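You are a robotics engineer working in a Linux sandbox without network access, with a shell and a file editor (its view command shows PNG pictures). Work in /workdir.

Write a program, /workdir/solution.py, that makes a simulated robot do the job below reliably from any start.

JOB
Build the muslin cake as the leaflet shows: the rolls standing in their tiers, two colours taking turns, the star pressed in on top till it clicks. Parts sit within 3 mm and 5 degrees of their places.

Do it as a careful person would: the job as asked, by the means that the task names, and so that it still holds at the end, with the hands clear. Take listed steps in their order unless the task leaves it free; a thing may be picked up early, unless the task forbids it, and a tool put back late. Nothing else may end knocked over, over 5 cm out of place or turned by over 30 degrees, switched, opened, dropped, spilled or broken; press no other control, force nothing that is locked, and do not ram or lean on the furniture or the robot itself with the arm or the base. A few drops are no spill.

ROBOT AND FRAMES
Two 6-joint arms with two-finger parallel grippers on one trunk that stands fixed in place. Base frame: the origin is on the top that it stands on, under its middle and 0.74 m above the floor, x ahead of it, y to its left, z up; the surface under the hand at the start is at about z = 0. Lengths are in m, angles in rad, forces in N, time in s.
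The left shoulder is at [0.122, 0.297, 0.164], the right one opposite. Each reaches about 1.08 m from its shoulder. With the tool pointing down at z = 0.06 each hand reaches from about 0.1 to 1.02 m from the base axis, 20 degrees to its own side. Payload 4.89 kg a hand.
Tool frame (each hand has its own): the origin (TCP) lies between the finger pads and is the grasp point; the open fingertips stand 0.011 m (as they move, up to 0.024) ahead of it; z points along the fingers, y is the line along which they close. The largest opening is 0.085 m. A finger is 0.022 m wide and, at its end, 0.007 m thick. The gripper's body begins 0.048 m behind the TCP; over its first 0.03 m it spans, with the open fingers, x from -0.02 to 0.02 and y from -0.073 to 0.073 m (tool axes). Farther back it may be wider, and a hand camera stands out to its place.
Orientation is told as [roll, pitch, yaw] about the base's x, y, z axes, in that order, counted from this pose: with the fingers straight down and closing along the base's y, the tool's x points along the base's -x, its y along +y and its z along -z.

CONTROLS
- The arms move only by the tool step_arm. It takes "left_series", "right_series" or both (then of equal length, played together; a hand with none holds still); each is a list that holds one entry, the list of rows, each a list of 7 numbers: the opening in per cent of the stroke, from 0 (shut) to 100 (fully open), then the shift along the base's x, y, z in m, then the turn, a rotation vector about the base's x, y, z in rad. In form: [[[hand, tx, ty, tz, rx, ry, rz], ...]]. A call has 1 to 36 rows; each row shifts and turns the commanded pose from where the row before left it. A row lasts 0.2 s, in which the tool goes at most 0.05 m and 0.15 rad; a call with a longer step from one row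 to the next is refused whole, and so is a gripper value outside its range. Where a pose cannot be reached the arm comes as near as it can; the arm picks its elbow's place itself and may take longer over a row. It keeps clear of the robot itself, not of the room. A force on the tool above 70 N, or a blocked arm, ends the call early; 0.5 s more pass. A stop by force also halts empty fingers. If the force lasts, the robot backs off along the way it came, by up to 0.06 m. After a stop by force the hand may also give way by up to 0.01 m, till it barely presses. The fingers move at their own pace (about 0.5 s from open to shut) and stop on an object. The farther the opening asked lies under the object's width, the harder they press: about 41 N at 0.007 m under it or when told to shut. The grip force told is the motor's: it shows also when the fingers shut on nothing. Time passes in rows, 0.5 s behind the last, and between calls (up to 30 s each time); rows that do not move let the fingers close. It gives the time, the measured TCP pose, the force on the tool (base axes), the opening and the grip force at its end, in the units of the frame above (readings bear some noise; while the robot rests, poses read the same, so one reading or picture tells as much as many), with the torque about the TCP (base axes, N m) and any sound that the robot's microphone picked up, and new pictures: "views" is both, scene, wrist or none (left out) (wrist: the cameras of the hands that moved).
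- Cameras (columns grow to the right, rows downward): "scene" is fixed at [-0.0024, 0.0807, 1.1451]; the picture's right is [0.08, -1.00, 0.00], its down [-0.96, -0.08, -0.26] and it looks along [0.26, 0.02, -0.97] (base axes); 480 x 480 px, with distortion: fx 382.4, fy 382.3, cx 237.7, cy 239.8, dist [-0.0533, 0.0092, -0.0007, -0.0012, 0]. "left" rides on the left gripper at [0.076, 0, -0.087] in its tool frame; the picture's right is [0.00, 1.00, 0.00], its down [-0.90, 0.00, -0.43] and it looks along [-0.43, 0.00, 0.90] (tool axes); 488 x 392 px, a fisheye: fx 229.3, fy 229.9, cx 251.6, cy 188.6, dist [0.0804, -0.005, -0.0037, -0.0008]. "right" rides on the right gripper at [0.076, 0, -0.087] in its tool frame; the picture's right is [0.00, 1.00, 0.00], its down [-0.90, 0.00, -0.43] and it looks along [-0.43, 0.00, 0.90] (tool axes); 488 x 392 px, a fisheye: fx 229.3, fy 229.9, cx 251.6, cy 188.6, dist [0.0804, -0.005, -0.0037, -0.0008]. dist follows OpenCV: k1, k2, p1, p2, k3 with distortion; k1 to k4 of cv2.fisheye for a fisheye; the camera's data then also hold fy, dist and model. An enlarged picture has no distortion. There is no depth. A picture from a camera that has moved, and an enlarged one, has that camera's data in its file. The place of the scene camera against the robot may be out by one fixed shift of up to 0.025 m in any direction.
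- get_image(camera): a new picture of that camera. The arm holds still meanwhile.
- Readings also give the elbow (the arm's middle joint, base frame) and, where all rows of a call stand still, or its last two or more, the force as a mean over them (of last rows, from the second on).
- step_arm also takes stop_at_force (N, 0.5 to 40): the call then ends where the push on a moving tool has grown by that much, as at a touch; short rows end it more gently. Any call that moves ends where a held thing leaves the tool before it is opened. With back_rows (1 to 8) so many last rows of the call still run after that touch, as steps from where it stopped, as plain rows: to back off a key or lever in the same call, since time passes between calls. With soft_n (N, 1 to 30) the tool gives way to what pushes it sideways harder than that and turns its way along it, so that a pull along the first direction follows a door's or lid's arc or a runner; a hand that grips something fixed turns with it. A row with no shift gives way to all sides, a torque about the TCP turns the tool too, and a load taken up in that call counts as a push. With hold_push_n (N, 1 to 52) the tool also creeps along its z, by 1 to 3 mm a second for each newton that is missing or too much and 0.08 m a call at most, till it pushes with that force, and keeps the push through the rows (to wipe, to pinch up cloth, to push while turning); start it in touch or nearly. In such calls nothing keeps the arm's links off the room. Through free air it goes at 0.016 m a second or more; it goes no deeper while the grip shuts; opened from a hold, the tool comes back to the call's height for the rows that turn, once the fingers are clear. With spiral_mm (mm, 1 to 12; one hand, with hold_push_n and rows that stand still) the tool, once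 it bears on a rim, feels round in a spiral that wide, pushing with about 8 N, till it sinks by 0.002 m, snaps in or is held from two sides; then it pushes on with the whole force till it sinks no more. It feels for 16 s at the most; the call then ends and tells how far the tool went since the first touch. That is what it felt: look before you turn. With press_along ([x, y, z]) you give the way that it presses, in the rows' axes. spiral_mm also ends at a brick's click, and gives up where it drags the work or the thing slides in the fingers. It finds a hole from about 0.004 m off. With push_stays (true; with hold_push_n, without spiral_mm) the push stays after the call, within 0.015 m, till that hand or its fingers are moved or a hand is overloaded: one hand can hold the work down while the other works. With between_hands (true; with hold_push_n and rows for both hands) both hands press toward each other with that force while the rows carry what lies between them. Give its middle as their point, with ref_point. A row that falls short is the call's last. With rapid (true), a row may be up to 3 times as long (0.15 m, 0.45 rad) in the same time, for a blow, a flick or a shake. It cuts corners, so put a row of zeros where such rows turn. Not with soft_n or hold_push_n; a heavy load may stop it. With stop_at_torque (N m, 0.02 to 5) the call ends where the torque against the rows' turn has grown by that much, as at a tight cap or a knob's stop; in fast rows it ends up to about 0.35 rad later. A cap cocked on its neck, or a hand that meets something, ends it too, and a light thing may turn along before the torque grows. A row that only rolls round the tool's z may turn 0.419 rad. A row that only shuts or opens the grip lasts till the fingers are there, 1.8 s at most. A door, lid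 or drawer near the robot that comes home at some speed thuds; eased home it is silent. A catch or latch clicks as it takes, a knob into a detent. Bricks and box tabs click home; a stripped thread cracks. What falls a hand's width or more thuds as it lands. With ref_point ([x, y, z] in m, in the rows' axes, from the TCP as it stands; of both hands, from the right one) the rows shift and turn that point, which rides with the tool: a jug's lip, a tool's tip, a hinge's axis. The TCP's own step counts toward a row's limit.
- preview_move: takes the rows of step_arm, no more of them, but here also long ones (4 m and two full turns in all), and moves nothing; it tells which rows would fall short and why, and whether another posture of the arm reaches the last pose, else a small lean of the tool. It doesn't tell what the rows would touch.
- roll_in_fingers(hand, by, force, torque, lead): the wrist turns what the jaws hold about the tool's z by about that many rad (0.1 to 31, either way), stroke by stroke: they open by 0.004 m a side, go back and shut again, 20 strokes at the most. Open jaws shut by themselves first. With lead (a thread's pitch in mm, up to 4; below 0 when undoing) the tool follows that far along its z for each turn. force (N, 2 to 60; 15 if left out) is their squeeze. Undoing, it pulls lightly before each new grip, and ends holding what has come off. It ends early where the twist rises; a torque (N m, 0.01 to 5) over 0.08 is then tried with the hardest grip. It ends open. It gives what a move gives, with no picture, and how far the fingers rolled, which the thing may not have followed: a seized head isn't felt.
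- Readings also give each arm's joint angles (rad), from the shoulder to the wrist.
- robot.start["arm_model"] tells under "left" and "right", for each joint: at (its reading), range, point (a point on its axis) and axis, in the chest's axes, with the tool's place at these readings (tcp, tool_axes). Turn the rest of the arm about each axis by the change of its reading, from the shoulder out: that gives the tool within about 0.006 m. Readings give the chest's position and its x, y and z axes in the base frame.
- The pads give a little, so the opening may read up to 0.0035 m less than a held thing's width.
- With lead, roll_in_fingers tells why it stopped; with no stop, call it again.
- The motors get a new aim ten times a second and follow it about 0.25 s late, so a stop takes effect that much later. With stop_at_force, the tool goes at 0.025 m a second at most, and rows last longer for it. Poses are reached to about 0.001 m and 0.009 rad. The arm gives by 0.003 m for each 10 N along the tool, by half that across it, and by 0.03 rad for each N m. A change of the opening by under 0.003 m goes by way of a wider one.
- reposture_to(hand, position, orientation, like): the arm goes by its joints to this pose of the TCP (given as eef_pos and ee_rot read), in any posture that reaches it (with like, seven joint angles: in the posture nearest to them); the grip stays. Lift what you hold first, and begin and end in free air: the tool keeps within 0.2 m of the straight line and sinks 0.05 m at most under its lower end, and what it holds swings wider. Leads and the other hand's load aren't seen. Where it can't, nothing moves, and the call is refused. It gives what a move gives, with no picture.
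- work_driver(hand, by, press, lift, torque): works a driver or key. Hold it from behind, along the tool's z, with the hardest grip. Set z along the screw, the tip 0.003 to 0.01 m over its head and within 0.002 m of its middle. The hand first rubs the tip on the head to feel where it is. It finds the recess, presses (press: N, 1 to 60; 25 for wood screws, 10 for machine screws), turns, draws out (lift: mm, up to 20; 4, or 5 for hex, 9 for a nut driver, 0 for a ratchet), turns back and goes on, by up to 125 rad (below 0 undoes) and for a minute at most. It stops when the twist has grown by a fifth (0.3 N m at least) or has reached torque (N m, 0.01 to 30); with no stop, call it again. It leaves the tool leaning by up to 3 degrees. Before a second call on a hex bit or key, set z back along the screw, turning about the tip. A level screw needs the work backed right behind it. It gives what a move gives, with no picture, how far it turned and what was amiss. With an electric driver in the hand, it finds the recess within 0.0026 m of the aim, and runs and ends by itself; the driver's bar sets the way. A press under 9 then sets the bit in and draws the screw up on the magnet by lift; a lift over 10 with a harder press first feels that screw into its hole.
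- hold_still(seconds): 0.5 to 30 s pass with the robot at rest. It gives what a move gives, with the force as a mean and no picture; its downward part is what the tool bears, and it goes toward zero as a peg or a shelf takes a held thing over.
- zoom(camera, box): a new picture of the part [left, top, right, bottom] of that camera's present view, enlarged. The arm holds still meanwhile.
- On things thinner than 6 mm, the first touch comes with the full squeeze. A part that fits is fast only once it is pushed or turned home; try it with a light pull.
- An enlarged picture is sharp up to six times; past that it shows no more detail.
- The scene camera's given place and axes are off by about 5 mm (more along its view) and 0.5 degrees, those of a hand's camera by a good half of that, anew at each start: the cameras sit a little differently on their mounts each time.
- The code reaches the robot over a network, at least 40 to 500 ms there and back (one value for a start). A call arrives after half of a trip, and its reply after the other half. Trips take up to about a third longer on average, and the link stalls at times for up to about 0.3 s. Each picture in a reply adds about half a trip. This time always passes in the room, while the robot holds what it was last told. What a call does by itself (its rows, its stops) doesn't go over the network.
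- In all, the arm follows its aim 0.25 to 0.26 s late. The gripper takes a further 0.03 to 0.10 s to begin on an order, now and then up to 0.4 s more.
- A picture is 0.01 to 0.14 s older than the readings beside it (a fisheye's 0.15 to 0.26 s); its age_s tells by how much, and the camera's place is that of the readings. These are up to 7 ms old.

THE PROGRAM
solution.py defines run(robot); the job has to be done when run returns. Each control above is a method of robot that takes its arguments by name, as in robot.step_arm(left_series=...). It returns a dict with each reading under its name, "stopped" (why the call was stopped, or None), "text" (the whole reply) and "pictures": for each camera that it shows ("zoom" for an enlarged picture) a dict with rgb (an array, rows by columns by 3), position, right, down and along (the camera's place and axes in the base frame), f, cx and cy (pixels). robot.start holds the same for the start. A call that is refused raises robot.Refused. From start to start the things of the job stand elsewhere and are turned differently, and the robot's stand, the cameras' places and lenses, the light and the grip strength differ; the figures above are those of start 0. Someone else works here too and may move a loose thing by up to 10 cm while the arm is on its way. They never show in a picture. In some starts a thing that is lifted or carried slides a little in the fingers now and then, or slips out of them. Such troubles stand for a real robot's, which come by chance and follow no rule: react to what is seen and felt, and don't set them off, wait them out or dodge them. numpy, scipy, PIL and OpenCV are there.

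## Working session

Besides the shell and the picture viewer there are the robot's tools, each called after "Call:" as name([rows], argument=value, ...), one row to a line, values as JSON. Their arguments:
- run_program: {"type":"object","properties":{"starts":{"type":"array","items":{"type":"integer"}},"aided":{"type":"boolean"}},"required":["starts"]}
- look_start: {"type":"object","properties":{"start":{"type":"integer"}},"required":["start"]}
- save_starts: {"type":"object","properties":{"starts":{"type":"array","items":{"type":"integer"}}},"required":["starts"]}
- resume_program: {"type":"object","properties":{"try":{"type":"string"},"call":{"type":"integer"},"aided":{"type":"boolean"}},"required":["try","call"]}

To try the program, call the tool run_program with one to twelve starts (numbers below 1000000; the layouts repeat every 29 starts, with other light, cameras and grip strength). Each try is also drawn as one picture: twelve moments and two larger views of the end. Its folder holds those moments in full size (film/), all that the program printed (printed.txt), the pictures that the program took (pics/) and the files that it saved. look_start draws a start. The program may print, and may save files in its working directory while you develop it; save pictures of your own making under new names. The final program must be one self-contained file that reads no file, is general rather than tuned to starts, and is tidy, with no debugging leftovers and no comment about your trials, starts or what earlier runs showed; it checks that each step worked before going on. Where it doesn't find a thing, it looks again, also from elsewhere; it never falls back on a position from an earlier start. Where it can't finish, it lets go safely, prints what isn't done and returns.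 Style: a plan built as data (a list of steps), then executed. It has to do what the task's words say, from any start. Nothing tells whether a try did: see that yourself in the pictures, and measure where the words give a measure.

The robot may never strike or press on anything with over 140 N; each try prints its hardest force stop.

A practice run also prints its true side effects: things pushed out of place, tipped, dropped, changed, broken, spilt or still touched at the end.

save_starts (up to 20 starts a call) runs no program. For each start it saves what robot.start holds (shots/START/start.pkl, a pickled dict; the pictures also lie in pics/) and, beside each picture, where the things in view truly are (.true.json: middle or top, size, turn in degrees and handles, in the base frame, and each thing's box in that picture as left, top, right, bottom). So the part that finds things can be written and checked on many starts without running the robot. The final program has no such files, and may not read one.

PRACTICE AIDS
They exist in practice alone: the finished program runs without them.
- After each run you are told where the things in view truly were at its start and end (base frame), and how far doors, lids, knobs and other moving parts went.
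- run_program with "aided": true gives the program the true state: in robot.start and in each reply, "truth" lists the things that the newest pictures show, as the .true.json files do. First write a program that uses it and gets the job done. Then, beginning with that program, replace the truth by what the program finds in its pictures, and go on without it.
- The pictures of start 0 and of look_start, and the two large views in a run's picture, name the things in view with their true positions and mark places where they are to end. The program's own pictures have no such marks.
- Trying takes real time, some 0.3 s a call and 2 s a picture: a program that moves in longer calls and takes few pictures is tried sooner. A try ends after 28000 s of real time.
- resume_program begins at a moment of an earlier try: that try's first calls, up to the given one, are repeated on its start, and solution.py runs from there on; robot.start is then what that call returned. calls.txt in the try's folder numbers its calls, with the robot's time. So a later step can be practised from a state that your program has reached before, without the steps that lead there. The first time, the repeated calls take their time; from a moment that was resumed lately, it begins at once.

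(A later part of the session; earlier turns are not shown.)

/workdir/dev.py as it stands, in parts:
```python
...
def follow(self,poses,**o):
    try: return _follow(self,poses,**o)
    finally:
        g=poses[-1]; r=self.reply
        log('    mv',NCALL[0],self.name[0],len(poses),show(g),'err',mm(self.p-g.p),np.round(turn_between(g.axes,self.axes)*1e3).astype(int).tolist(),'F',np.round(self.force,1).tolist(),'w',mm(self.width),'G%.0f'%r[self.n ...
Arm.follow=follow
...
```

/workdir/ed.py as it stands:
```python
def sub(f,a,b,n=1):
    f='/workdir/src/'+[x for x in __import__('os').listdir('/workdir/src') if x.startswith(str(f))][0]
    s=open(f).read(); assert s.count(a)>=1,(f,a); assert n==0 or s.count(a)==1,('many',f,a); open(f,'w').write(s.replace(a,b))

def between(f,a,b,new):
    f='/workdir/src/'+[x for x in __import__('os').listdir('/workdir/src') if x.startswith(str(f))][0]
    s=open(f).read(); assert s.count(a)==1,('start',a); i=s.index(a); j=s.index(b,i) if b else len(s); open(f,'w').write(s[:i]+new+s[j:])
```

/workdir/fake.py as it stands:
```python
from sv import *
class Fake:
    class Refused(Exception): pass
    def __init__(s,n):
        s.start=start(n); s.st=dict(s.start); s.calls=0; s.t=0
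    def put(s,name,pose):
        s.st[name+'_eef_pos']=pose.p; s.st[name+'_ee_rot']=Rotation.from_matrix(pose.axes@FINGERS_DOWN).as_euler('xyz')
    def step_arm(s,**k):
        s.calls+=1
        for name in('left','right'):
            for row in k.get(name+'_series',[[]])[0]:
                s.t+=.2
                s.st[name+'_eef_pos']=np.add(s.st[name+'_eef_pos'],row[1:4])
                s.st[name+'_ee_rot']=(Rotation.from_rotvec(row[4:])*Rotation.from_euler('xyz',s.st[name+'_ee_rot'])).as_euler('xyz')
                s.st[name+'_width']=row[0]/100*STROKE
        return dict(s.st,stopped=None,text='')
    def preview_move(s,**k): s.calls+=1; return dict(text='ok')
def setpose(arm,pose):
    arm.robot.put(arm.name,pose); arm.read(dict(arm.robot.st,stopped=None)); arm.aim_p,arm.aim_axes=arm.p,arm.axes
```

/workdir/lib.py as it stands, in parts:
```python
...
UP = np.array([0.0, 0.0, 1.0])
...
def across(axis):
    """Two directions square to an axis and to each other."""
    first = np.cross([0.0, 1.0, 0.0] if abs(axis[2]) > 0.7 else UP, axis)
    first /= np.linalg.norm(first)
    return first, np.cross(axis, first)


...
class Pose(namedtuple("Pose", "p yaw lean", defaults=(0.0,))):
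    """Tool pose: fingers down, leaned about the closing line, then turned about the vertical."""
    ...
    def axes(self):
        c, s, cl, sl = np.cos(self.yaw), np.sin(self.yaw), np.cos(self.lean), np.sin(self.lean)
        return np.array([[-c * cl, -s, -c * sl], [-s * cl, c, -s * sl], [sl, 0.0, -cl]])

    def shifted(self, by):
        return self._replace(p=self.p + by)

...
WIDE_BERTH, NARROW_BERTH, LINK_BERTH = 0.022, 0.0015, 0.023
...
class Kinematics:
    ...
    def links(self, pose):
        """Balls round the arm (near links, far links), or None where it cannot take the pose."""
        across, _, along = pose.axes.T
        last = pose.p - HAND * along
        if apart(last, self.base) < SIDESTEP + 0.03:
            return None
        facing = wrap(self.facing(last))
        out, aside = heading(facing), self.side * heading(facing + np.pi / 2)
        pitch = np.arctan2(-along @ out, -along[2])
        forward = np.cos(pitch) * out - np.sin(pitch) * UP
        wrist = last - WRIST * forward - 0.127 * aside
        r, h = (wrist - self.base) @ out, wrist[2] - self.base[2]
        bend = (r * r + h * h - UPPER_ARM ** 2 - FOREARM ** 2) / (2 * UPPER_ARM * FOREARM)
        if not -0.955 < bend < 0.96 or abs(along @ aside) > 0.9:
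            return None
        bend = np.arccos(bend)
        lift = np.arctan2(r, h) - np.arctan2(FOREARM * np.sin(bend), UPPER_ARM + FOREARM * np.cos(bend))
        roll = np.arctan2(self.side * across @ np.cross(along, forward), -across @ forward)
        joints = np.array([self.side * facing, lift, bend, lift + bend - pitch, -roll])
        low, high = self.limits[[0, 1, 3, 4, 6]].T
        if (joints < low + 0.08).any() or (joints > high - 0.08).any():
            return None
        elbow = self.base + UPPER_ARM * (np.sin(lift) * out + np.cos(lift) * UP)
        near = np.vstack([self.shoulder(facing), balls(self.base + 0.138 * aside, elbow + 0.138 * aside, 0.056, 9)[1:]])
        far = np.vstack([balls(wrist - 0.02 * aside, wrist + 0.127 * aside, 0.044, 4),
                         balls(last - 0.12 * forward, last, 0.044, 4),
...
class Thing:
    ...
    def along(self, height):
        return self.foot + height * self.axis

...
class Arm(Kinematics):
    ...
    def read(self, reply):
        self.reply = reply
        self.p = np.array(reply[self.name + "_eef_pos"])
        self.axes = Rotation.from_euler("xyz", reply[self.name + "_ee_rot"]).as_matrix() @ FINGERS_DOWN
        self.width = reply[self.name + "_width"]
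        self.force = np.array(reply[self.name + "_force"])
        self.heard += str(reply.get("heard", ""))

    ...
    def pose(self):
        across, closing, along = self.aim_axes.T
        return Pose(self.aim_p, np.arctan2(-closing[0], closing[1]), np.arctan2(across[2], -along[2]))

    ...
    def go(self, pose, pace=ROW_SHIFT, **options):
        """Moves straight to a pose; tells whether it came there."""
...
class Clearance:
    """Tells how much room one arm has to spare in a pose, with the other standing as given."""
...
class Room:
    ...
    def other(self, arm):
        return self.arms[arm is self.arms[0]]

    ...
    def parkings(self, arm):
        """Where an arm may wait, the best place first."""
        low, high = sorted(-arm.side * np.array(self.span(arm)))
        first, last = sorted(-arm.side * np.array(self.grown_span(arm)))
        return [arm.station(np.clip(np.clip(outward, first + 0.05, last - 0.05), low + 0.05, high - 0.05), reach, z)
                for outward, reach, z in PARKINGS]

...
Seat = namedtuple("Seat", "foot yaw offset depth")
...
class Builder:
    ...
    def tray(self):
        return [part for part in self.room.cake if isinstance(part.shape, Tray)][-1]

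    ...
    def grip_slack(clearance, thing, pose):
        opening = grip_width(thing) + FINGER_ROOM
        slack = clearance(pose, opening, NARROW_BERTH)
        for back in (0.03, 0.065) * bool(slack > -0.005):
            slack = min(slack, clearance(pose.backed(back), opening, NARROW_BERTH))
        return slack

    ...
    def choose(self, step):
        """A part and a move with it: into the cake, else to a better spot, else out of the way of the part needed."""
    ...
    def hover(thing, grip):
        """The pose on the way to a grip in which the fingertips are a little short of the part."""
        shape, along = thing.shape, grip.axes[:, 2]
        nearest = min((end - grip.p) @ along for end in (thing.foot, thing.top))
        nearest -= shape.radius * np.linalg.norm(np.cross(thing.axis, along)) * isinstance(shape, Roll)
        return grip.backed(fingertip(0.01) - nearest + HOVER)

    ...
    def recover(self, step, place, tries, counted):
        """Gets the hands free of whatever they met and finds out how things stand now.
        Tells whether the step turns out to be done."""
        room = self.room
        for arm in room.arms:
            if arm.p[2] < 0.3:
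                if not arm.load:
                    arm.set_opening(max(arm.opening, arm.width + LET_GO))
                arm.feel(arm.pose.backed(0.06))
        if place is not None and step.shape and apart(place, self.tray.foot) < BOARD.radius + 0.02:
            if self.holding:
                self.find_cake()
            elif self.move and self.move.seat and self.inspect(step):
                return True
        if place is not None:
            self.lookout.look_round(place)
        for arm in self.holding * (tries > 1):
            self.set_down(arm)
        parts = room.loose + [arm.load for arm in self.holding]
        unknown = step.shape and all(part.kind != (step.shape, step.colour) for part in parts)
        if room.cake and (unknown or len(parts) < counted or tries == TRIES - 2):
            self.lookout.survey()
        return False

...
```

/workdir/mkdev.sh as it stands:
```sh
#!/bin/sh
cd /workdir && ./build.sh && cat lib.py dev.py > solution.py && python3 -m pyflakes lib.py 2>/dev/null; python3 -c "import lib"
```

```bash
cd /workdir && cat src/50_arm.py src/60_room.py
```

```text
# ------------------------------------------------------------------- moving

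ROW_SHIFT, ROW_TURN, MOST_ROWS = 0.04, 0.14, 36
TUCKED = 0.3
TOUCH = 3.0


def eased(rows):
    """Shares of a way, row by row, with a gentle start and end."""
    if rows <= 1:
        return np.ones(1)
    steps = np.r_[0.4, np.ones(int(np.ceil(max(rows - 1.4, 0)))), 0.7, 0.3]
    return np.cumsum(steps) / steps.sum()


def straight(a, b, pace=ROW_SHIFT):
    """Poses row by row from a to b."""
    swing, tip = wrap(b.yaw - a.yaw), b.lean - a.lean
    rows = max(np.linalg.norm(b.p - a.p) / pace, np.hypot(swing, tip) / ROW_TURN)
    return [Pose(a.p + s * (b.p - a.p), a.yaw + s * swing, a.lean + s * tip) for s in eased(rows)]


class Arm(Kinematics):
    """Moves one arm and reads its sensors."""

    def __init__(self, robot, name):
        super().__init__(robot.start, name)
        self.robot, self.name = robot, name
        self.lens = robot.start["pictures"][name]
        self.mount, self.tint = np.zeros(6), np.ones(3)
        self.opening = STROKE
        self.load, self.heard = None, ""
        self.read(robot.start)
        self.aim_p, self.aim_axes = self.p, self.axes

    def read(self, reply):
        self.reply = reply
        self.p = np.array(reply[self.name + "_eef_pos"])
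        self.axes = Rotation.from_euler("xyz", reply[self.name + "_ee_rot"]).as_matrix() @ FINGERS_DOWN
        self.width = reply[self.name + "_width"]
        self.force = np.array(reply[self.name + "_force"])
        self.heard += str(reply.get("heard", ""))

    @property
    def held(self):
        """The part in the hand, as it stands in the room."""
        return self.load.held_in(self.p, self.axes)

    @property
    def pose(self):
        across, closing, along = self.aim_axes.T
        return Pose(self.aim_p, np.arctan2(-closing[0], closing[1]), np.arctan2(across[2], -along[2]))

    def is_at(self, pose):
        return np.linalg.norm(self.p - pose.p) < 0.004 and np.linalg.norm(turn_between(self.axes, pose.axes)) < 0.03

    def rows(self, poses):
        p, axes, rows = self.aim_p, self.aim_axes, []
        for pose in poses:
            row = [100 * self.opening / STROKE, *(pose.p - p), *turn_between(axes, pose.axes)]
            rows.append([float(value) for value in row])
            p, axes = pose.p, pose.axes
        return {self.name + "_series": [rows]}

    def follow(self, poses, **options):
        """Goes through the poses; tells whether it came to the last one."""
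        for first in range(0, len(poses), MOST_ROWS):
            part = poses[first:first + MOST_ROWS]
            self.read(self.robot.step_arm(**self.rows(part), **options))
            self.aim_p, self.aim_axes = part[-1].p, part[-1].axes
            astray = (self.reply["stopped"] or np.linalg.norm(self.p - self.aim_p) > 0.0035
                      or np.linalg.norm(turn_between(self.axes, self.aim_axes)) > 0.03)
            if astray:
                self.aim_p, self.aim_axes = self.p, self.axes
            if self.load and self.width < self.opening + 0.002:
                lost, self.load = self.held, None
                raise Setback(f"the {lost} slipped out of the fingers", lost.foot)
            if astray:
                return False
        return True

    def go(self, pose, pace=ROW_SHIFT, **options):
        """Moves straight to a pose; tells whether it came there."""
        for _ in range(3):
            if self.follow(straight(self.pose, pose, pace), **options):
                return True
            if self.reply["stopped"]:
                break
        return False

    def feel(self, pose):
        """Moves straight to a pose, unless it touches something on the way."""
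        return self.go(pose, 0.005, stop_at_force=TOUCH)

    def slide(self, by, force):
        """Moves by so much, giving way to what guides the tool aside, unless it lands on something."""
        self.follow(straight(self.pose, self.pose.shifted(by), 0.003), stop_at_force=force, soft_n=1.5)
        self.aim_p, self.aim_axes = self.p, self.axes

    def drag(self, by):
        """Moves by so much while pressing lightly on what lies under the fingertips."""
        self.follow(straight(self.pose, self.pose.shifted(by), 0.003), hold_push_n=TOUCH, press_along=[0, 0, -1])
        self.aim_p, self.aim_axes = self.p, self.axes

    def settle(self, pose, point, tolerance):
        """Corrects the aim till a point of the tool is over where this pose puts it."""
        for share in (0.9, 0.7, 0.5, 0.5):
            miss = (pose.p + pose.axes @ point - self.p - self.axes @ point) * [1, 1, 0]
            if np.linalg.norm(miss) < tolerance:
                break
            self.follow([self.pose.shifted(share * miss)])

    def set_opening(self, opening):
        self.opening = round(float(np.clip(opening, 0, STROKE)), 4)
        self.follow([self.pose])

    def allowed(self, poses):
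        """Asks the robot whether it would follow this way."""
        picks = np.unique(np.linspace(0, len(poses) - 1, MOST_ROWS).round().astype(int))
        try:
            reply = self.robot.preview_move(**self.rows([poses[i] for i in picks]))
        except self.robot.Refused:
            return True
        return "short" not in reply["text"]

    def swing(self, a, b):
        """Poses row by row from a to b: a straight line, but round the arm's own foot."""
        ends = []
        for pose in (a, b):
            facing = self.facing_in(pose)
            angle = facing + wrap(bearing(pose.p - self.base) - facing)
            ends.append([angle, apart(pose.p, self.base), pose.p[2],
                         facing + wrap(pose.yaw - facing) - angle, pose.lean])
        s = np.linspace(0, 1, 60)
        angle, radius, z, yaw, lean = np.linspace(*ends, len(s)).T
        arc = np.clip(abs(angle[-1] - angle[0]), 1e-4, 2.5)
        chord = np.sin(arc) / (np.sin((1 - s) * arc) / radius[0] + np.sin(s * arc) / radius[-1])
        radius = np.maximum(chord, np.minimum(radius, TUCKED))
        way = np.c_[self.base[0] + radius * np.cos(angle), self.base[1] + radius * np.sin(angle), z,
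                    yaw + angle, lean]
        step = np.diff(way, axis=0)
        time = np.r_[0, np.cumsum(1e-6 + np.maximum(np.linalg.norm(step[:, :3], axis=1) / ROW_SHIFT,
                                                    np.linalg.norm(step[:, 3:], axis=1) / ROW_TURN))]
        rows = np.column_stack([np.interp(eased(time[-1]) * time[-1], time, column) for column in way.T])
        return [Pose(row[:3], row[3], row[4]) for row in rows]

    def camera(self):
        """The view that the camera would have now, without taking a picture."""
        along, right = self.axes @ turn([0, -CAMERA_DIP, 0])[:, 2], self.axes[:, 1]
        return dict(self.lens, position=self.p + self.axes @ CAMERA, right=right, along=along,
                    down=np.cross(along, right))

    def picture(self, points=None):
        """A new picture: the whole view, or an enlarged one that takes in these points."""
        if points is None:
            return self.robot.get_image(camera=self.name)["pictures"][self.name]
        uv = View(self.camera(), self.mount).pixels(points).reshape(-1, 2)
        size = np.array(self.lens["rgb"].shape[1::-1])
        half = int(np.clip(np.ptp(uv, axis=0).max() / 2, 41, size.min() / 2 - 1))
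        u, v = np.clip((uv.min(0) + uv.max(0)) / 2, half, size - half).astype(int).tolist()
        return self.robot.zoom(camera=self.name, box=[u - half, v - half, u + half, v + half])["pictures"]["zoom"]

    def station(self, outward, reach, z, roll=0.0, lean=0.0):
        """A pose told from the arm's own foot, alike for both arms in the mirror."""
        facing = -self.side * outward
        return Pose(self.ahead(facing, reach, z), facing - self.side * roll, lean)

    def body(self, pose):
        """All of the arm's balls."""
        return np.vstack([self.column, carried(hand_balls(self.opening), pose), *(self.links(pose) or ())])


# ------------------------------------------------------------------ the room

PARKINGS = [(1.6, 0.42, 0.42), (2.5, 0.28, 0.5), (0.8, 0.26, 0.52), (0.0, 0.24, 0.55)]
# By how much the berths may shrink, step by step, for a way that must be gone.
GIVES = (0.0, 0.006, 0.012)
# Parts that stand nearer to one than this may keep a hand from it.
ELBOW_ROOM = 0.13


class Clearance:
    """Tells how much room one arm has to spare in a pose, with the other standing as given."""

    def __init__(self, room, arm, parking=None, without=None, give=0.0, grown=False):
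        other = room.other(arm)
        self.room, self.arm, self.give = room, arm, give
        self.other = other.body(parking or other.pose)
        self.pillars = np.vstack([room.pillars(without), room.clutter])
        self.span = room.grown_span(arm) if grown else room.span(arm)

    def room_gap(self, body):
        x, y, z, radius = body.T
        low, high = body.min(0) - 0.16, body.max(0) + 0.16
        near = self.pillars[((self.pillars[:, :2] > low[:2]) & (self.pillars[:, :2] < high[:2])).all(1)
                            & (self.pillars[:, 3] > low[2])]
        gaps = [(self.room.wall - x - radius).min(), pillar_gap(body, near) if len(near) else 1.0]
        for edge, middle, _ in self.room.leaflets:
            face = z * np.cos(LEAFLET_SLOPE) - (x - edge) * np.sin(LEAFLET_SLOPE)
            sides = abs(y - middle) - LEAFLET_WIDTH / 2 - 0.005
            gaps.append((np.max([face, sides, z - LEAFLET_LENGTH * np.sin(LEAFLET_SLOPE)], 0) - radius).min() - 0.006)
        return min(gaps)

    def __call__(self, pose, opening=STROKE, berth=WIDE_BERTH, load=None):
        """The least of all gaps, less what each should be; load is given as balls in the tool frame."""
        links = self.arm.links(pose)
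        if links is None or not self.span[0] <= self.arm.facing_in(pose) <= self.span[1]:
            return -1.0
        hand = carried(hand_balls(opening), pose)
        lowest = (hand[:, 2] - hand[:, 3]).min()
        if load is not None:
            hand = np.vstack([hand, carried(load, pose)])
        moving = np.vstack([hand, links[1]])
        gaps = (self.room_gap(np.vstack(links)[3:]) - LINK_BERTH, ball_gap(moving, MAST) - 0.005,
                ball_gap(hand, links[0]) - 0.022, ball_gap(hand, self.arm.column) - 0.015,
                ball_gap(moving, self.other[:4]) - 0.02,
                ball_gap(np.vstack([moving, links[0]]), self.other[4:]) - 0.045)
        guard = min(apart(pose.p, arm.base) for arm in self.room.arms) - FOOT_GUARD
        return min(lowest - 0.002, guard, self.room_gap(hand) - berth, min(gaps) + self.give)


class Room:
    """What is known to stand where, and the ways of the arms through it."""

    def __init__(self, robot):
        self.arms = [Arm(robot, "left"), Arm(robot, "right")]
        self.loose, self.doubtful, self.cake, self.leaflets = [], [], [], []
        self.clutter = np.zeros((0, 4))
        self.wall = max(0.66, *(arm.p[0] + 0.07 for arm in self.arms))

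    def other(self, arm):
        return self.arms[arm is self.arms[0]]

    def pillars(self, without=None):
        """Upright cylinders round the parts, and round all that may be one."""
        things = [thing for thing in self.loose + self.doubtful + self.cake if thing is not without]
        return np.reshape([pillar for thing in things for pillar in thing.pillars()], (-1, 4))

    def span(self, arm):
        """The bearings between which an arm can turn without its shoulder meeting a tall part."""
        pillars = self.pillars()
        return arm.swivel(arm.facing_in(arm.pose), pillars[pillars[:, 3] > UNDER_SHOULDER])

    def grown_span(self, arm):
        """The bearings that will be left to an arm that works at the finished cake."""
        if not self.cake:
            return self.span(arm)
        middle = self.cake[0].foot
        ends = arm.swivel(wrap(arm.facing(middle)), [[*middle[:2], BOARD.rim_in, 1.0]])
        return np.clip(ends, *self.span(arm))

    def view(self, arm, picture, without=None):
        robot = np.vstack([MAST] + [each.body(each.pose) for each in self.arms])
        parts = self.cake + [each.held for each in self.arms if each.load and each.load is not without]
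        return View(picture, arm.mount, arm.tint, robot, [part for part in parts if part is not without])

    def look(self, arm):
        return self.view(arm, arm.picture())

    def zoom(self, arm, centre, radius, without=None):
        """An enlarged view of a ball of the room; the part to be measured is not taken to hide anything."""
        outline = circle(centre, radius, View(arm.camera()).axes[:, 2], 12)
        return self.view(arm, arm.picture(outline), without)

    def ways(self, arm, goal, start=None, load=None, without=None, give=0.0):
        """Free ways to a pose, the plainest first: up, across and down, if need be with a detour."""
        clearance, start, load = Clearance(self, arm, None, without, give), start or arm.pose, load or arm.load
        load = load.balls() if load else None

        def free(poses, berth, least=0.0):
            halves = [Pose((a.p + b.p) / 2, a.yaw + wrap(b.yaw - a.yaw) / 2, (a.lean + b.lean) / 2)
                      for a, b in zip(poses, poses[1:])]
            return all(clearance(pose, arm.opening, berth, load) >= least for pose in poses + halves)

        least = min(0.0, *(clearance(pose, arm.opening, NARROW_BERTH, load) - 0.002 for pose in (start, goal)))
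        for stops in self.routes(arm, start, goal) if clearance(goal, arm.opening, NARROW_BERTH) > -0.02 else ():
            up, down = straight(start, stops[0]), straight(stops[-1], goal)
            if free(up, NARROW_BERTH, least) and free(down, NARROW_BERTH, least):
                over = [pose for a, b in zip(stops, stops[1:]) for pose in arm.swing(a, b)]
                if free(over, WIDE_BERTH - give, max(least, -0.01)):
                    yield (up if abs(stops[0].p[2] - start.p[2]) > 1e-3 else []) + over + (
                        down if abs(stops[-1].p[2] - goal.p[2]) > 1e-3 else [])

    @staticmethod
    def routes(arm, start, goal):
        """The corners of ways to try: level ones, then ones by way of points spread over the arm's range."""
        high = max(start.p[2], goal.p[2])
        for z in np.arange(high, max(high + 0.01, 0.46), 0.03):
            yield [start.at_height(z), goal.at_height(z)]
        first, last = (-arm.side * arm.facing_in(pose) for pose in (start, goal))
        for share, reach, z, rise, fall in Halton(5, scramble=False).random(60)[1:]:
            via = arm.station(first + share * (last - first), 0.26 + 0.3 * reach, 0.24 + 0.24 * z)
            yield [start.at_height(start.p[2] + rise * (via.p[2] - start.p[2])), via,
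                   goal.at_height(goal.p[2] + fall * (via.p[2] - goal.p[2]))]

    def try_travel(self, arm, goal, gives=GIVES[:1]):
        """Moves an arm to a pose by a free way; tells whether it came there."""
        for _ in range(3):
            if arm.is_at(goal):
                break
            ways = (way for give in gives for way in itertools.islice(self.ways(arm, goal, give=give), 8))
            way = next(filter(arm.allowed, ways), None)
            if way is None:
                break
            if not arm.follow(way) and arm.reply["stopped"]:
                raise Setback(f"the {arm.name} arm was stopped: {arm.reply['stopped']}", arm.p)
        return arm.is_at(goal)

    def travel(self, arm, goal):
        if not self.try_travel(arm, goal, GIVES):
            raise Setback(f"the {arm.name} arm has no free way")

    def parkings(self, arm):
        """Where an arm may wait, the best place first."""
        low, high = sorted(-arm.side * np.array(self.span(arm)))
        first, last = sorted(-arm.side * np.array(self.grown_span(arm)))
        return [arm.station(np.clip(np.clip(outward, first + 0.05, last - 0.05), low + 0.05, high - 0.05), reach, z)
                for outward, reach, z in PARKINGS]

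    def park(self, arm):
        return any(self.try_travel(arm, parking, GIVES) for parking in self.parkings(arm))

    def make_way(self, arm, parking):
        """Parks the other arm as given, if need be after this one; tells whether that could be done."""
        other = self.other(arm)
        return self.try_travel(other, parking) or (self.park(arm) and self.try_travel(other, parking, GIVES))

    def free_spots(self, arm, thing, shunned=()):
        """Places where an arm could set a part down, well away from those shunned; roomy ones near the cake first."""
        clearance = Clearance(self, arm, without=thing)
        middle, ys = self.cake[0].foot, [part.foot[1] for part in self.loose + self.cake]
        keep_off = [(middle, BOARD.radius + 0.07), (thing.middle, 0.08), (MAST[0], 0.17)]
        keep_off += [(each.base, 0.245 + thing.shape.radius) for each in self.arms]
        keep_off += [(each.middle, ELBOW_ROOM + 0.005) for each in shunned]
        spots = []
        for spot in itertools.product(np.arange(0.14, 0.52, 0.02), np.arange(min(*ys, -0.3), max(*ys, 0.3), 0.02), [0]):
            if (all(apart(spot, place) > distance for place, distance in keep_off) and apart(spot, arm.base) < 0.85
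                    and clearance.span[0] < arm.facing(spot) < clearance.span[1]):
                gap = clearance.room_gap(np.array([[*spot[:2], 0.01, thing.shape.radius]]))
                cost = apart(spot, middle) + 0.3 * apart(spot, thing.middle) - 5 * min(gap, 0.06)
                spots += [(cost, spot)] * bool(gap > 0.025)
        return [np.array(spot) for _, spot in sorted(spots)]
```

```bash
cd /workdir && ./build.sh && awk 'length>120 {print FILENAME": "FNR": "length": "$0}' src/*.py; cat > t_unused.py <<'EOF'
import ast,re,collections
src=open('lib.py').read(); tree=ast.parse(src)
words=collections.Counter(re.findall(r'[A-Za-z_]\w*',src))
names=set()
for n in ast.walk(tree):
    if isinstance(n,(ast.FunctionDef,ast.ClassDef)): names.add(n.name)
    if isinstance(n,ast.Name) and isinstance(n.ctx,ast.Store): names.add(n.id)
    if isinstance(n,ast.Attribute) and isinstance(n.ctx,ast.Store): names.add(n.attr)
    if isinstance(n,ast.alias): names.add((n.asname or n.name).split('.')[0])
print('once:',[n for n in sorted(names) if words[n]<2])
for f in ast.walk(tree):
    if isinstance(f,ast.FunctionDef):
        st={n.id for n in ast.walk(f) if isinstance(n,ast.Name) and isinstance(n.ctx,ast.Store)}|{a.arg for a in f.args.args}
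        ld={n.id for n in ast.walk(f) if isinstance(n,ast.Name) and isinstance(n.ctx,ast.Load)}
        u=st-ld-{'_','self'}
        if u: print(f.name,u)
loads={n.attr for n in ast.walk(tree) if isinstance(n,ast.Attribute) and isinstance(n.ctx,ast.Load)}
print('attr never loaded',{n.attr for n in ast.walk(tree) if isinstance(n,ast.Attribute) and isinstance(n.ctx,ast.Store)}-loads)
EOF
python3 t_unused.py; diff -u src_029/80_builder.py src/80_builder.py | head -150
```

```text
src/80_builder.py: 92: 122:             return [Seat(tray.along(tray.shape.post_top), yaw, 0.0, shape.grip_depth) for yaw in np.arange(8) * np.pi / 4]
src/80_builder.py: 131: 121:         clearances = [Clearance(room, arm, parking, grown=True) for parking in room.parkings(room.other(arm))[:parkings]]
src/80_builder.py: 309: 123:         if not arm.go(arm.pose.shifted(0.012 * UP), 0.01) or not arm.go(self.hover(thing, grip).shifted(0.012 * UP), 0.02):
src/80_builder.py: 352: 122:                 slack = min(clearance(each, 0.0, NARROW_BERTH) for each in (pose.shifted(0.01 * UP), pose.shifted(shift)))
once: ['__call__', '__str__', 'run']
relay_moves {'step'}
check_feet {'step'}
find_parts {'step'}
turn_pattern {'step'}
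clear_hands {'step'}
attr never loaded {'force', 'place'}
--- src_029/80_builder.py	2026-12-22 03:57:51.323342039 +0000
+++ src/80_builder.py	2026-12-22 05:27:42.815082843 +0000
@@ -62,7 +62,7 @@
         self.room = Room(robot)
         self.lookout = Lookout(self.room)
         self.phase, self.workers = 0.0, self.room.arms
-        self.move, self.failed_grips = None, []
+        self.move, self.failed_grips, self.hemmed_in = None, [], []
 
     @property
     def tray(self):
@@ -144,8 +144,9 @@
         if thing.upright:
             yaws = bearing(thing.side) + np.array([0, np.pi]) if thing.shape is STAR else np.arange(24) * np.pi / 12
             return [hand_on(thing, yaw, lean, offset, depth) for yaw in yaws for lean in leans]
-        holds = [(thing, STAR.point_depth)] if thing.shape is STAR else list(itertools.product(
-            [thing, replace(thing, foot=thing.top, axis=-thing.axis)], [depth, 1.3 * depth]))
+        holds = [(thing, STAR.point_depth if thing.shape is STAR else depth)]
+        if isinstance(thing.shape, Roll):
+            holds = itertools.product([thing, replace(thing, foot=thing.top, axis=-thing.axis)], [depth, 1.3 * depth])
         return [hand_on(end, bearing(end.axis) + np.pi * (lean < 0), lean, 0.0, deep)
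                 for end, deep in holds for lean in leans]
 
@@ -241,7 +242,7 @@
         self.workers = [arm for arm in room.arms if self.room_for(arm, step) > -GIVES[1]]
 
         def distance(other):
-            gaps = [apart(other.middle, thing.middle) - 0.13 for thing in things]
+            gaps = [apart(other.middle, thing.middle) - ELBOW_ROOM for thing in things]
             gaps += [apart(other.middle, arm.base) - 0.27 for arm in room.arms if other.tall]
             return min(gaps)
 
@@ -250,8 +251,9 @@
         for planner, some in [(self.direct_moves, things), (self.relay_moves, things), (self.relay_moves, others)]:
             for thing, move in self.moves(planner, some, step):
                 if self.workable(thing, move):
+                    self.hemmed_in = [] if thing in things else things
                     return thing, move
-        raise Setback(f"no {step.colour} {step.shape.name} is in sight and reach")
+        return None
 
     # ---- taking and setting down
 
@@ -264,8 +266,10 @@
         return grip.backed(fingertip(0.01) - nearest + HOVER)
 
     def measure(self, arm, thing, reach):
-        """The part as the hand's camera shows it from where it is."""
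+        """The part as the hand's camera shows it from where it is. A lying one stays as it was found."""
         shape = thing.shape
+        if not thing.upright:
+            return thing
         if isinstance(shape, Tray):
             view = self.room.zoom(arm, thing.along(shape.rim_top), shape.rim_out + reach + 0.004, thing)
             return fit_tray(view, thing, reach)
@@ -273,8 +277,6 @@
             found = fit_star([self.room.zoom(arm, thing.middle, 0.045, thing)], thing)
             alike = found and apart(found.foot, thing.foot) < reach and abs(np.dot(found.side, thing.side)) > 0.99
             return found if alike else None
-        if not thing.upright:
-            return thing
         return fit_roll(self.room.zoom(arm, thing.top, shape.radius + reach + 0.002, thing), thing, reach)
 
     def take(self, thing, move):
@@ -285,6 +287,7 @@
         found = self.measure(arm, thing, 0.012)
         if not found:
             thing.sure = False
+            self.lookout.refuted.append(thing)
             raise Setback(f"the {thing} is not where it was", thing.middle)
         shift = found.middle - thing.middle
         grip, thing.foot = move.grip.shifted(shift), thing.foot + shift
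@@ -319,12 +322,13 @@
         """Puts the part in the hand on a free spot, if possible one from which it is easy to take."""
         room, clearance = self.room, Clearance(self.room, arm)
         opening = arm.opening + SQUEEZE + LET_GO
-        spots, misses = room.free_spots(arm, arm.held), Counter()
+        spots, misses = room.free_spots(arm, arm.held, self.hemmed_in), Counter()
         for choosy, spot in [(True, spot) for spot in spots[:40]] + [(False, spot) for spot in spots]:
             poses = [resting_pose(arm.load, spot, yaw) for yaw in arm.pose.yaw + np.arange(12) * np.pi / 6]
             poses = [pose for pose in poses if misses[choosy] < 12 and clearance(pose, opening, 0.008) > 0.001]
             for pose in sorted(poses, key=lambda pose: abs(wrap(pose.yaw - arm.pose.yaw)))[:4]:
                 left = arm.load.held_in(pose.p, pose.axes)
+                left = left if left.upright else left.laid(bearing(left.axis))
                 if clearance(self.hover(left, pose), opening) < 0.004 or (choosy and not self.handy(left)):
                     continue
                 if room.try_travel(arm, pose.shifted(0.03 * UP), GIVES[:1] if choosy else GIVES):
@@ -335,6 +339,34 @@
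                 misses[choosy] += 1
         raise Setback(f"there is no free spot for the {arm.load}")
 
+    def draws(self, thing):
+        """Ways to draw a lying part into the open: merit, arm, parking, the fingertips' pose on it and their shift."""
+        room, start = self.room, thing.middle * [1, 1, 0] + 0.012 * UP
+        angles = bearing(thing.axis) + np.arange(0, 12, 1 if thing.shape is STAR else 6) * np.pi / 6
+        for arm, angle, length in itertools.product(room.arms, angles, (0.06, 0.03)):
+            parking, shift = room.parkings(room.other(arm))[0], length * heading(angle)
+            clearance = Clearance(room, arm, parking, thing)
+            gaps = [clearance.room_gap(np.array([[*(start + share * shift), 0.0]])) for share in (0, 0.5, 1)]
+            for yaw, lean in itertools.product(np.arange(12) * np.pi / 6, LEANS) if gaps[1] >= gaps[0] else ():
+                pose = pose_with([0, 0, fingertip(0.0)], start, yaw, lean)
+                slack = min(clearance(each, 0.0, NARROW_BERTH) for each in (pose.shifted(0.01 * UP), pose.shifted(shift)))
+                if slack > 0:
+                    yield min(slack, 0.01) + 0.3 * min(gaps[2], 0.08) - 0.005 * abs(lean), arm, parking, pose, shift
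+
+    def draw_out(self, thing):
+        """Presses the shut fingertips on a part that cannot be taken as it lies, and draws it along the table."""
+        room = self.room
+        room.clutter = room.clutter[[apart(cell, thing.middle) > 0.04 for cell in room.clutter]]
+        for _, arm, parking, pose, shift in sorted(self.draws(thing), key=lambda draw: -draw[0])[:30:3]:
+            arm.opening = 0.0
+            if room.make_way(arm, parking) and room.try_travel(arm, pose.shifted(0.075 * UP), GIVES):
+                if not arm.feel(pose.shifted(-0.008 * UP)):
+                    arm.drag(shift)
+                arm.go(arm.pose.shifted(0.06 * UP), 0.02)
+                thing.sure = False
+                return self.lookout.look_round(thing.middle + shift / 2)
+        raise Setback(f"the {thing} lies out of reach")
+
     # ---- the cake
 
     def shift_cake(self, found):
@@ -363,14 +395,32 @@
                 self.shift_cake(found)
                 return
 
+    def unearth(self, step):
+        """The last resort if no part can be chosen: one that shows by its colour alone, or one drawn into the open."""
+        room, kind = self.room, (step.shape, step.colour)
+        stray = self.lookout.stray(kind)
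+        room.loose += [stray] * bool(stray)
+        choice = stray and step.tier and self.choose(step)
+        fallen = [thing for thing in room.loose if thing.kind == kind and not thing.upright]
+        if fallen and not choice and not isinstance(step.shape, Tray):
+            self.draw_out(fallen[0])
+            choice = self.choose(step)
+        if not choice:
+            raise Setback(f"no {step.colour} {step.shape.name} is in sight and reach")
+        return choice
+
     def fetch(self, step):
         """Gets the step's part into a hand that can put it in its seat."""
         for _ in range(RELAYS):
+            thing = None
             if not self.holding:
-                self.take(*self.choose(step))
+                thing, move = self.choose(step) or self.unearth(step)
+                self.take(thing, move)
             if self.move.seat:
                 return
```

```bash
cd /workdir && cp -r src src_032 && cat > /tmp/e.py <<'EOF'
from ed import sub, between
sub(80,'''            return [Seat(tray.along(tray.shape.post_top), yaw, 0.0, shape.grip_depth) for yaw in np.arange(8) * np.pi / 4]
''','''            return [Seat(tray.along(tray.shape.post_top), yaw, 0.0, shape.grip_depth)
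                    for yaw in np.arange(8) * np.pi / 4]
''')
sub(80,'''        clearances = [Clearance(room, arm, parking, grown=True) for parking in room.parkings(room.other(arm))[:parkings]]
''','''        clearances = [Clearance(room, arm, parking, grown=True)
                      for parking in room.parkings(room.other(arm))[:parkings]]
''')
sub(80,'''        if not arm.go(arm.pose.shifted(0.012 * UP), 0.01) or not arm.go(self.hover(thing, grip).shifted(0.012 * UP), 0.02):
''','''        lift = 0.012 * UP
        if not (arm.go(arm.pose.shifted(lift), 0.01) and arm.go(self.hover(thing, grip).shifted(lift), 0.02)):
''')
sub(80,'''                slack = min(clearance(each, 0.0, NARROW_BERTH) for each in (pose.shifted(0.01 * UP), pose.shifted(shift)))
''','''                slack = min(clearance(pose.shifted(by), 0.0, NARROW_BERTH) for by in (0.01 * UP, shift))
''')
sub(50,'''        self.force = np.array(reply[self.name + "_force"])
''','')
sub(50,'''        across, closing, along = self.aim_axes.T
        return Pose(self.aim_p, np.arctan2(-closing[0], closing[1]), np.arctan2(across[2], -along[2]))
''','''        flank, closing, along = self.aim_axes.T
        return Pose(self.aim_p, np.arctan2(-closing[0], closing[1]), np.arctan2(flank[2], -along[2]))
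''')
sub(10,'''        across, _, along = pose.axes.T
''','''        flank, _, along = pose.axes.T
''')
sub(10,'''np.arctan2(self.side * across @ np.cross(along, forward), -across @ forward)''','''np.arctan2(self.side * flank @ np.cross(along, forward), -flank @ forward)''')
sub(80,'''        room.loose += [stray] * bool(stray)
        choice = stray and step.tier and self.choose(step)
''','''        if stray:
            room.loose.append(stray)
        choice = self.choose(step) if stray and isinstance(step.shape, Roll) else None
''')
sub(60,'''                spots += [(cost, spot)] * bool(gap > 0.025)
''','''                if gap > 0.025:
                    spots.append((cost, spot))
''')
sub(80,'''        for arm in self.holding * (tries > 1):
''','''        for arm in self.holding if tries > 1 else ():
''')
sub(80,'''        for back in (0.03, 0.065) * bool(slack > -0.005):
''','''        for back in (0.03, 0.065) if slack > -0.005 else ():
''')
EOF
PYTHONPATH=/workdir:$PYTHONPATH python3 /tmp/e.py && sed -i "s/np.round(self.force,1)/np.round(r[self.name+'_force'],1)/" dev.py && grep -n "\.force" dev.py src/*.py x*.py sim.py fake.py | head; ./mkdev.sh && python3 -c "import ast;ast.parse(open('solution.py').read())" && awk 'length>120' lib.py | wc -l; tail -5 solution.py; cat sim.py | head -60
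```

```text
0
    try: _run(Counting(robot))
    except BaseException: log(traceback.format_exc()); print(traceback.format_exc()[-600:])
    import resource
    log('end cpu %.0f'%(time.process_time()-T0),'wall %.0f'%(time.time()-W0),'maxrss MB',resource.getrusage(resource.RUSAGE_SELF).ru_maxrss//1024)
    pickle.dump(PICS,open('views.pkl','wb'))
# plan-only simulator: perfect motion and sight
import sys,time,pickle
from fake import *
import lib
class World(Fake):
    def step_arm(s,**k):
        for name in('left','right'):
            for row in k.get(name+'_series',[[]])[0]:
                if np.linalg.norm(row[1:4])>.05 or np.linalg.norm(row[4:])>.15: print('   ROW TOO LONG',np.round(row,3))
        r=super().step_arm(**k)
        for a in s.B.room.arms:
            shapes=[a.load.stood()] if a.load else [t for t in s.B.room.loose if np.linalg.norm(t.along(grip_top(t.shape)-.012)-r[a.name+'_eef_pos'])<.035 or (not t.upright and np.linalg.norm(t.middle-r[a.name+'_eef_pos'])<.035)]
            if shapes: r[a.name+'_width']=max(r[a.name+'_width'],grip_width(shapes[0])-.0005)
        r['heard']='snap' if s.B.room.arms and any(a.load and a.load.shape is STAR and a.held.foot[2]<.215 for a in s.B.room.arms) else ''
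        return r
Builder.measure=lambda self,arm,thing,reach: thing
Builder.sight_cake=lambda self,arm: None
Builder.check_grip=lambda self,arm: None
Builder.find_cake=lambda self: None
Builder.let_go=lambda self: None
Lookout.look_round=lambda self,place: None
Lookout.survey=lambda self: None
SH={'cake board':BOARD,'rolled muslin':MUSLIN,'rolled face cloth':CLOTH,'rolled sock':SOCK,'wide cake tier':WIDE,'narrow cake tier':NARROW}
def layout(s,seed=0,lying=0):
    rng=np.random.default_rng(seed*100+s); T=[]
    shift=np.r_[rng.uniform(-.03,.03),rng.uniform(-.1,.1),0]*(seed>0); flip=np.array([1,-1 if seed%4==3 else 1,1])
    for x in truth(s):
        t=Thing(SH[x['name']],'wood',(np.array(x['centre'])*[1,1,0]+shift)*flip,UP,1.,sure=True)
        if x['tilt']>45: t.axis=heading(np.radians(x['yaw']-90)); t.foot=t.foot+t.shape.radius*UP-t.shape.height/2*t.axis
        T.append(t)
    b=T[0].foot; ys=[t.foot[1] for t in T]
    edge=max([t.foot[0]+t.shape.radius for t in T if abs(t.foot[1]-b[1])<.21]+[.47])+.02
    def ok(p,sh,me=None): return (all(apart(p,t.middle)>t.shape.radius+sh.radius+.025 for t in T if t is not me) and apart(p,(0,0))>.09
        and min(apart(p,(.06,.42)),apart(p,(.06,-.42)))>(.13 if sh is STAR else .11 if isinstance(sh,Roll) else .24))
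    def spot(sh,me=None):
        while True:
            lo,hi=(min(ys),b[1]) if (sh is SOCK)==(flip[1]>0) else (b[1],max(ys))
            p=np.array([rng.uniform(.08,edge-.03),rng.uniform(lo-.02,hi+.02),0])
            if ok(p,sh,me): return p
    for t in T[1:]:
        if seed and min(apart(t.middle,(.06,.42)),apart(t.middle,(.06,-.42)))<(.11 if isinstance(t.shape,Roll) else .24) or apart(t.middle,(0,0))<.08: t.foot=t.foot+(spot(t.shape,t)-t.middle)*[1,1,0]
    for shape,n in((MUSLIN,6),(CLOTH,6),(SOCK,5),(WIDE,1),(NARROW,1),(STAR,1)):
        while sum(t.shape is shape for t in T)<n: T.append(Thing(shape,'wood',spot(shape),UP,1.,heading(rng.uniform(0,np.pi)),True))
        cols=rng.permutation([c for sh,c,k in KIT if sh is shape for _ in range(k)])
        for t,c in zip([t for t in T if t.shape is shape],cols): t.colour=str(c)
    for t in rng.choice([t for t in T if isinstance(t.shape,Roll) and t.upright],lying,replace=False):
        m=t.foot; t.axis=heading(rng.uniform(0,6.28)); t.foot=m+t.shape.radius*UP-t.shape.height/2*t.axis
    return T,[np.array([edge,b[1],.3])]
def make(s,seed=0,lying=0):
    W=World(s); B=W.B=Builder(W,make_plan()); B.robot=W; R=B.room; T,R.leaflets=layout(s,seed,lying); R.cake,R.loose=T[:1],T[1:]; R.wall=max(R.leaflets[0][0]+.19,.7)
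    for a in R.arms: setpose(a,a.station(0.2,.35,.4))
    for a in R.arms: setpose(a,R.parkings(a)[0])
    return B
def play(s,seed=0,lying=0):
    t0=time.process_time(); B=make(s,seed,lying); B.robot.relays=0; sd=B.set_down
    def counted(*a): B.robot.relays+=1; return sd(*a)
    B.set_down=counted; res='ok'
    lib.TRIES=3
    for i,step in enumerate(make_plan()[2:]):
        if not B.attempt(step):
```

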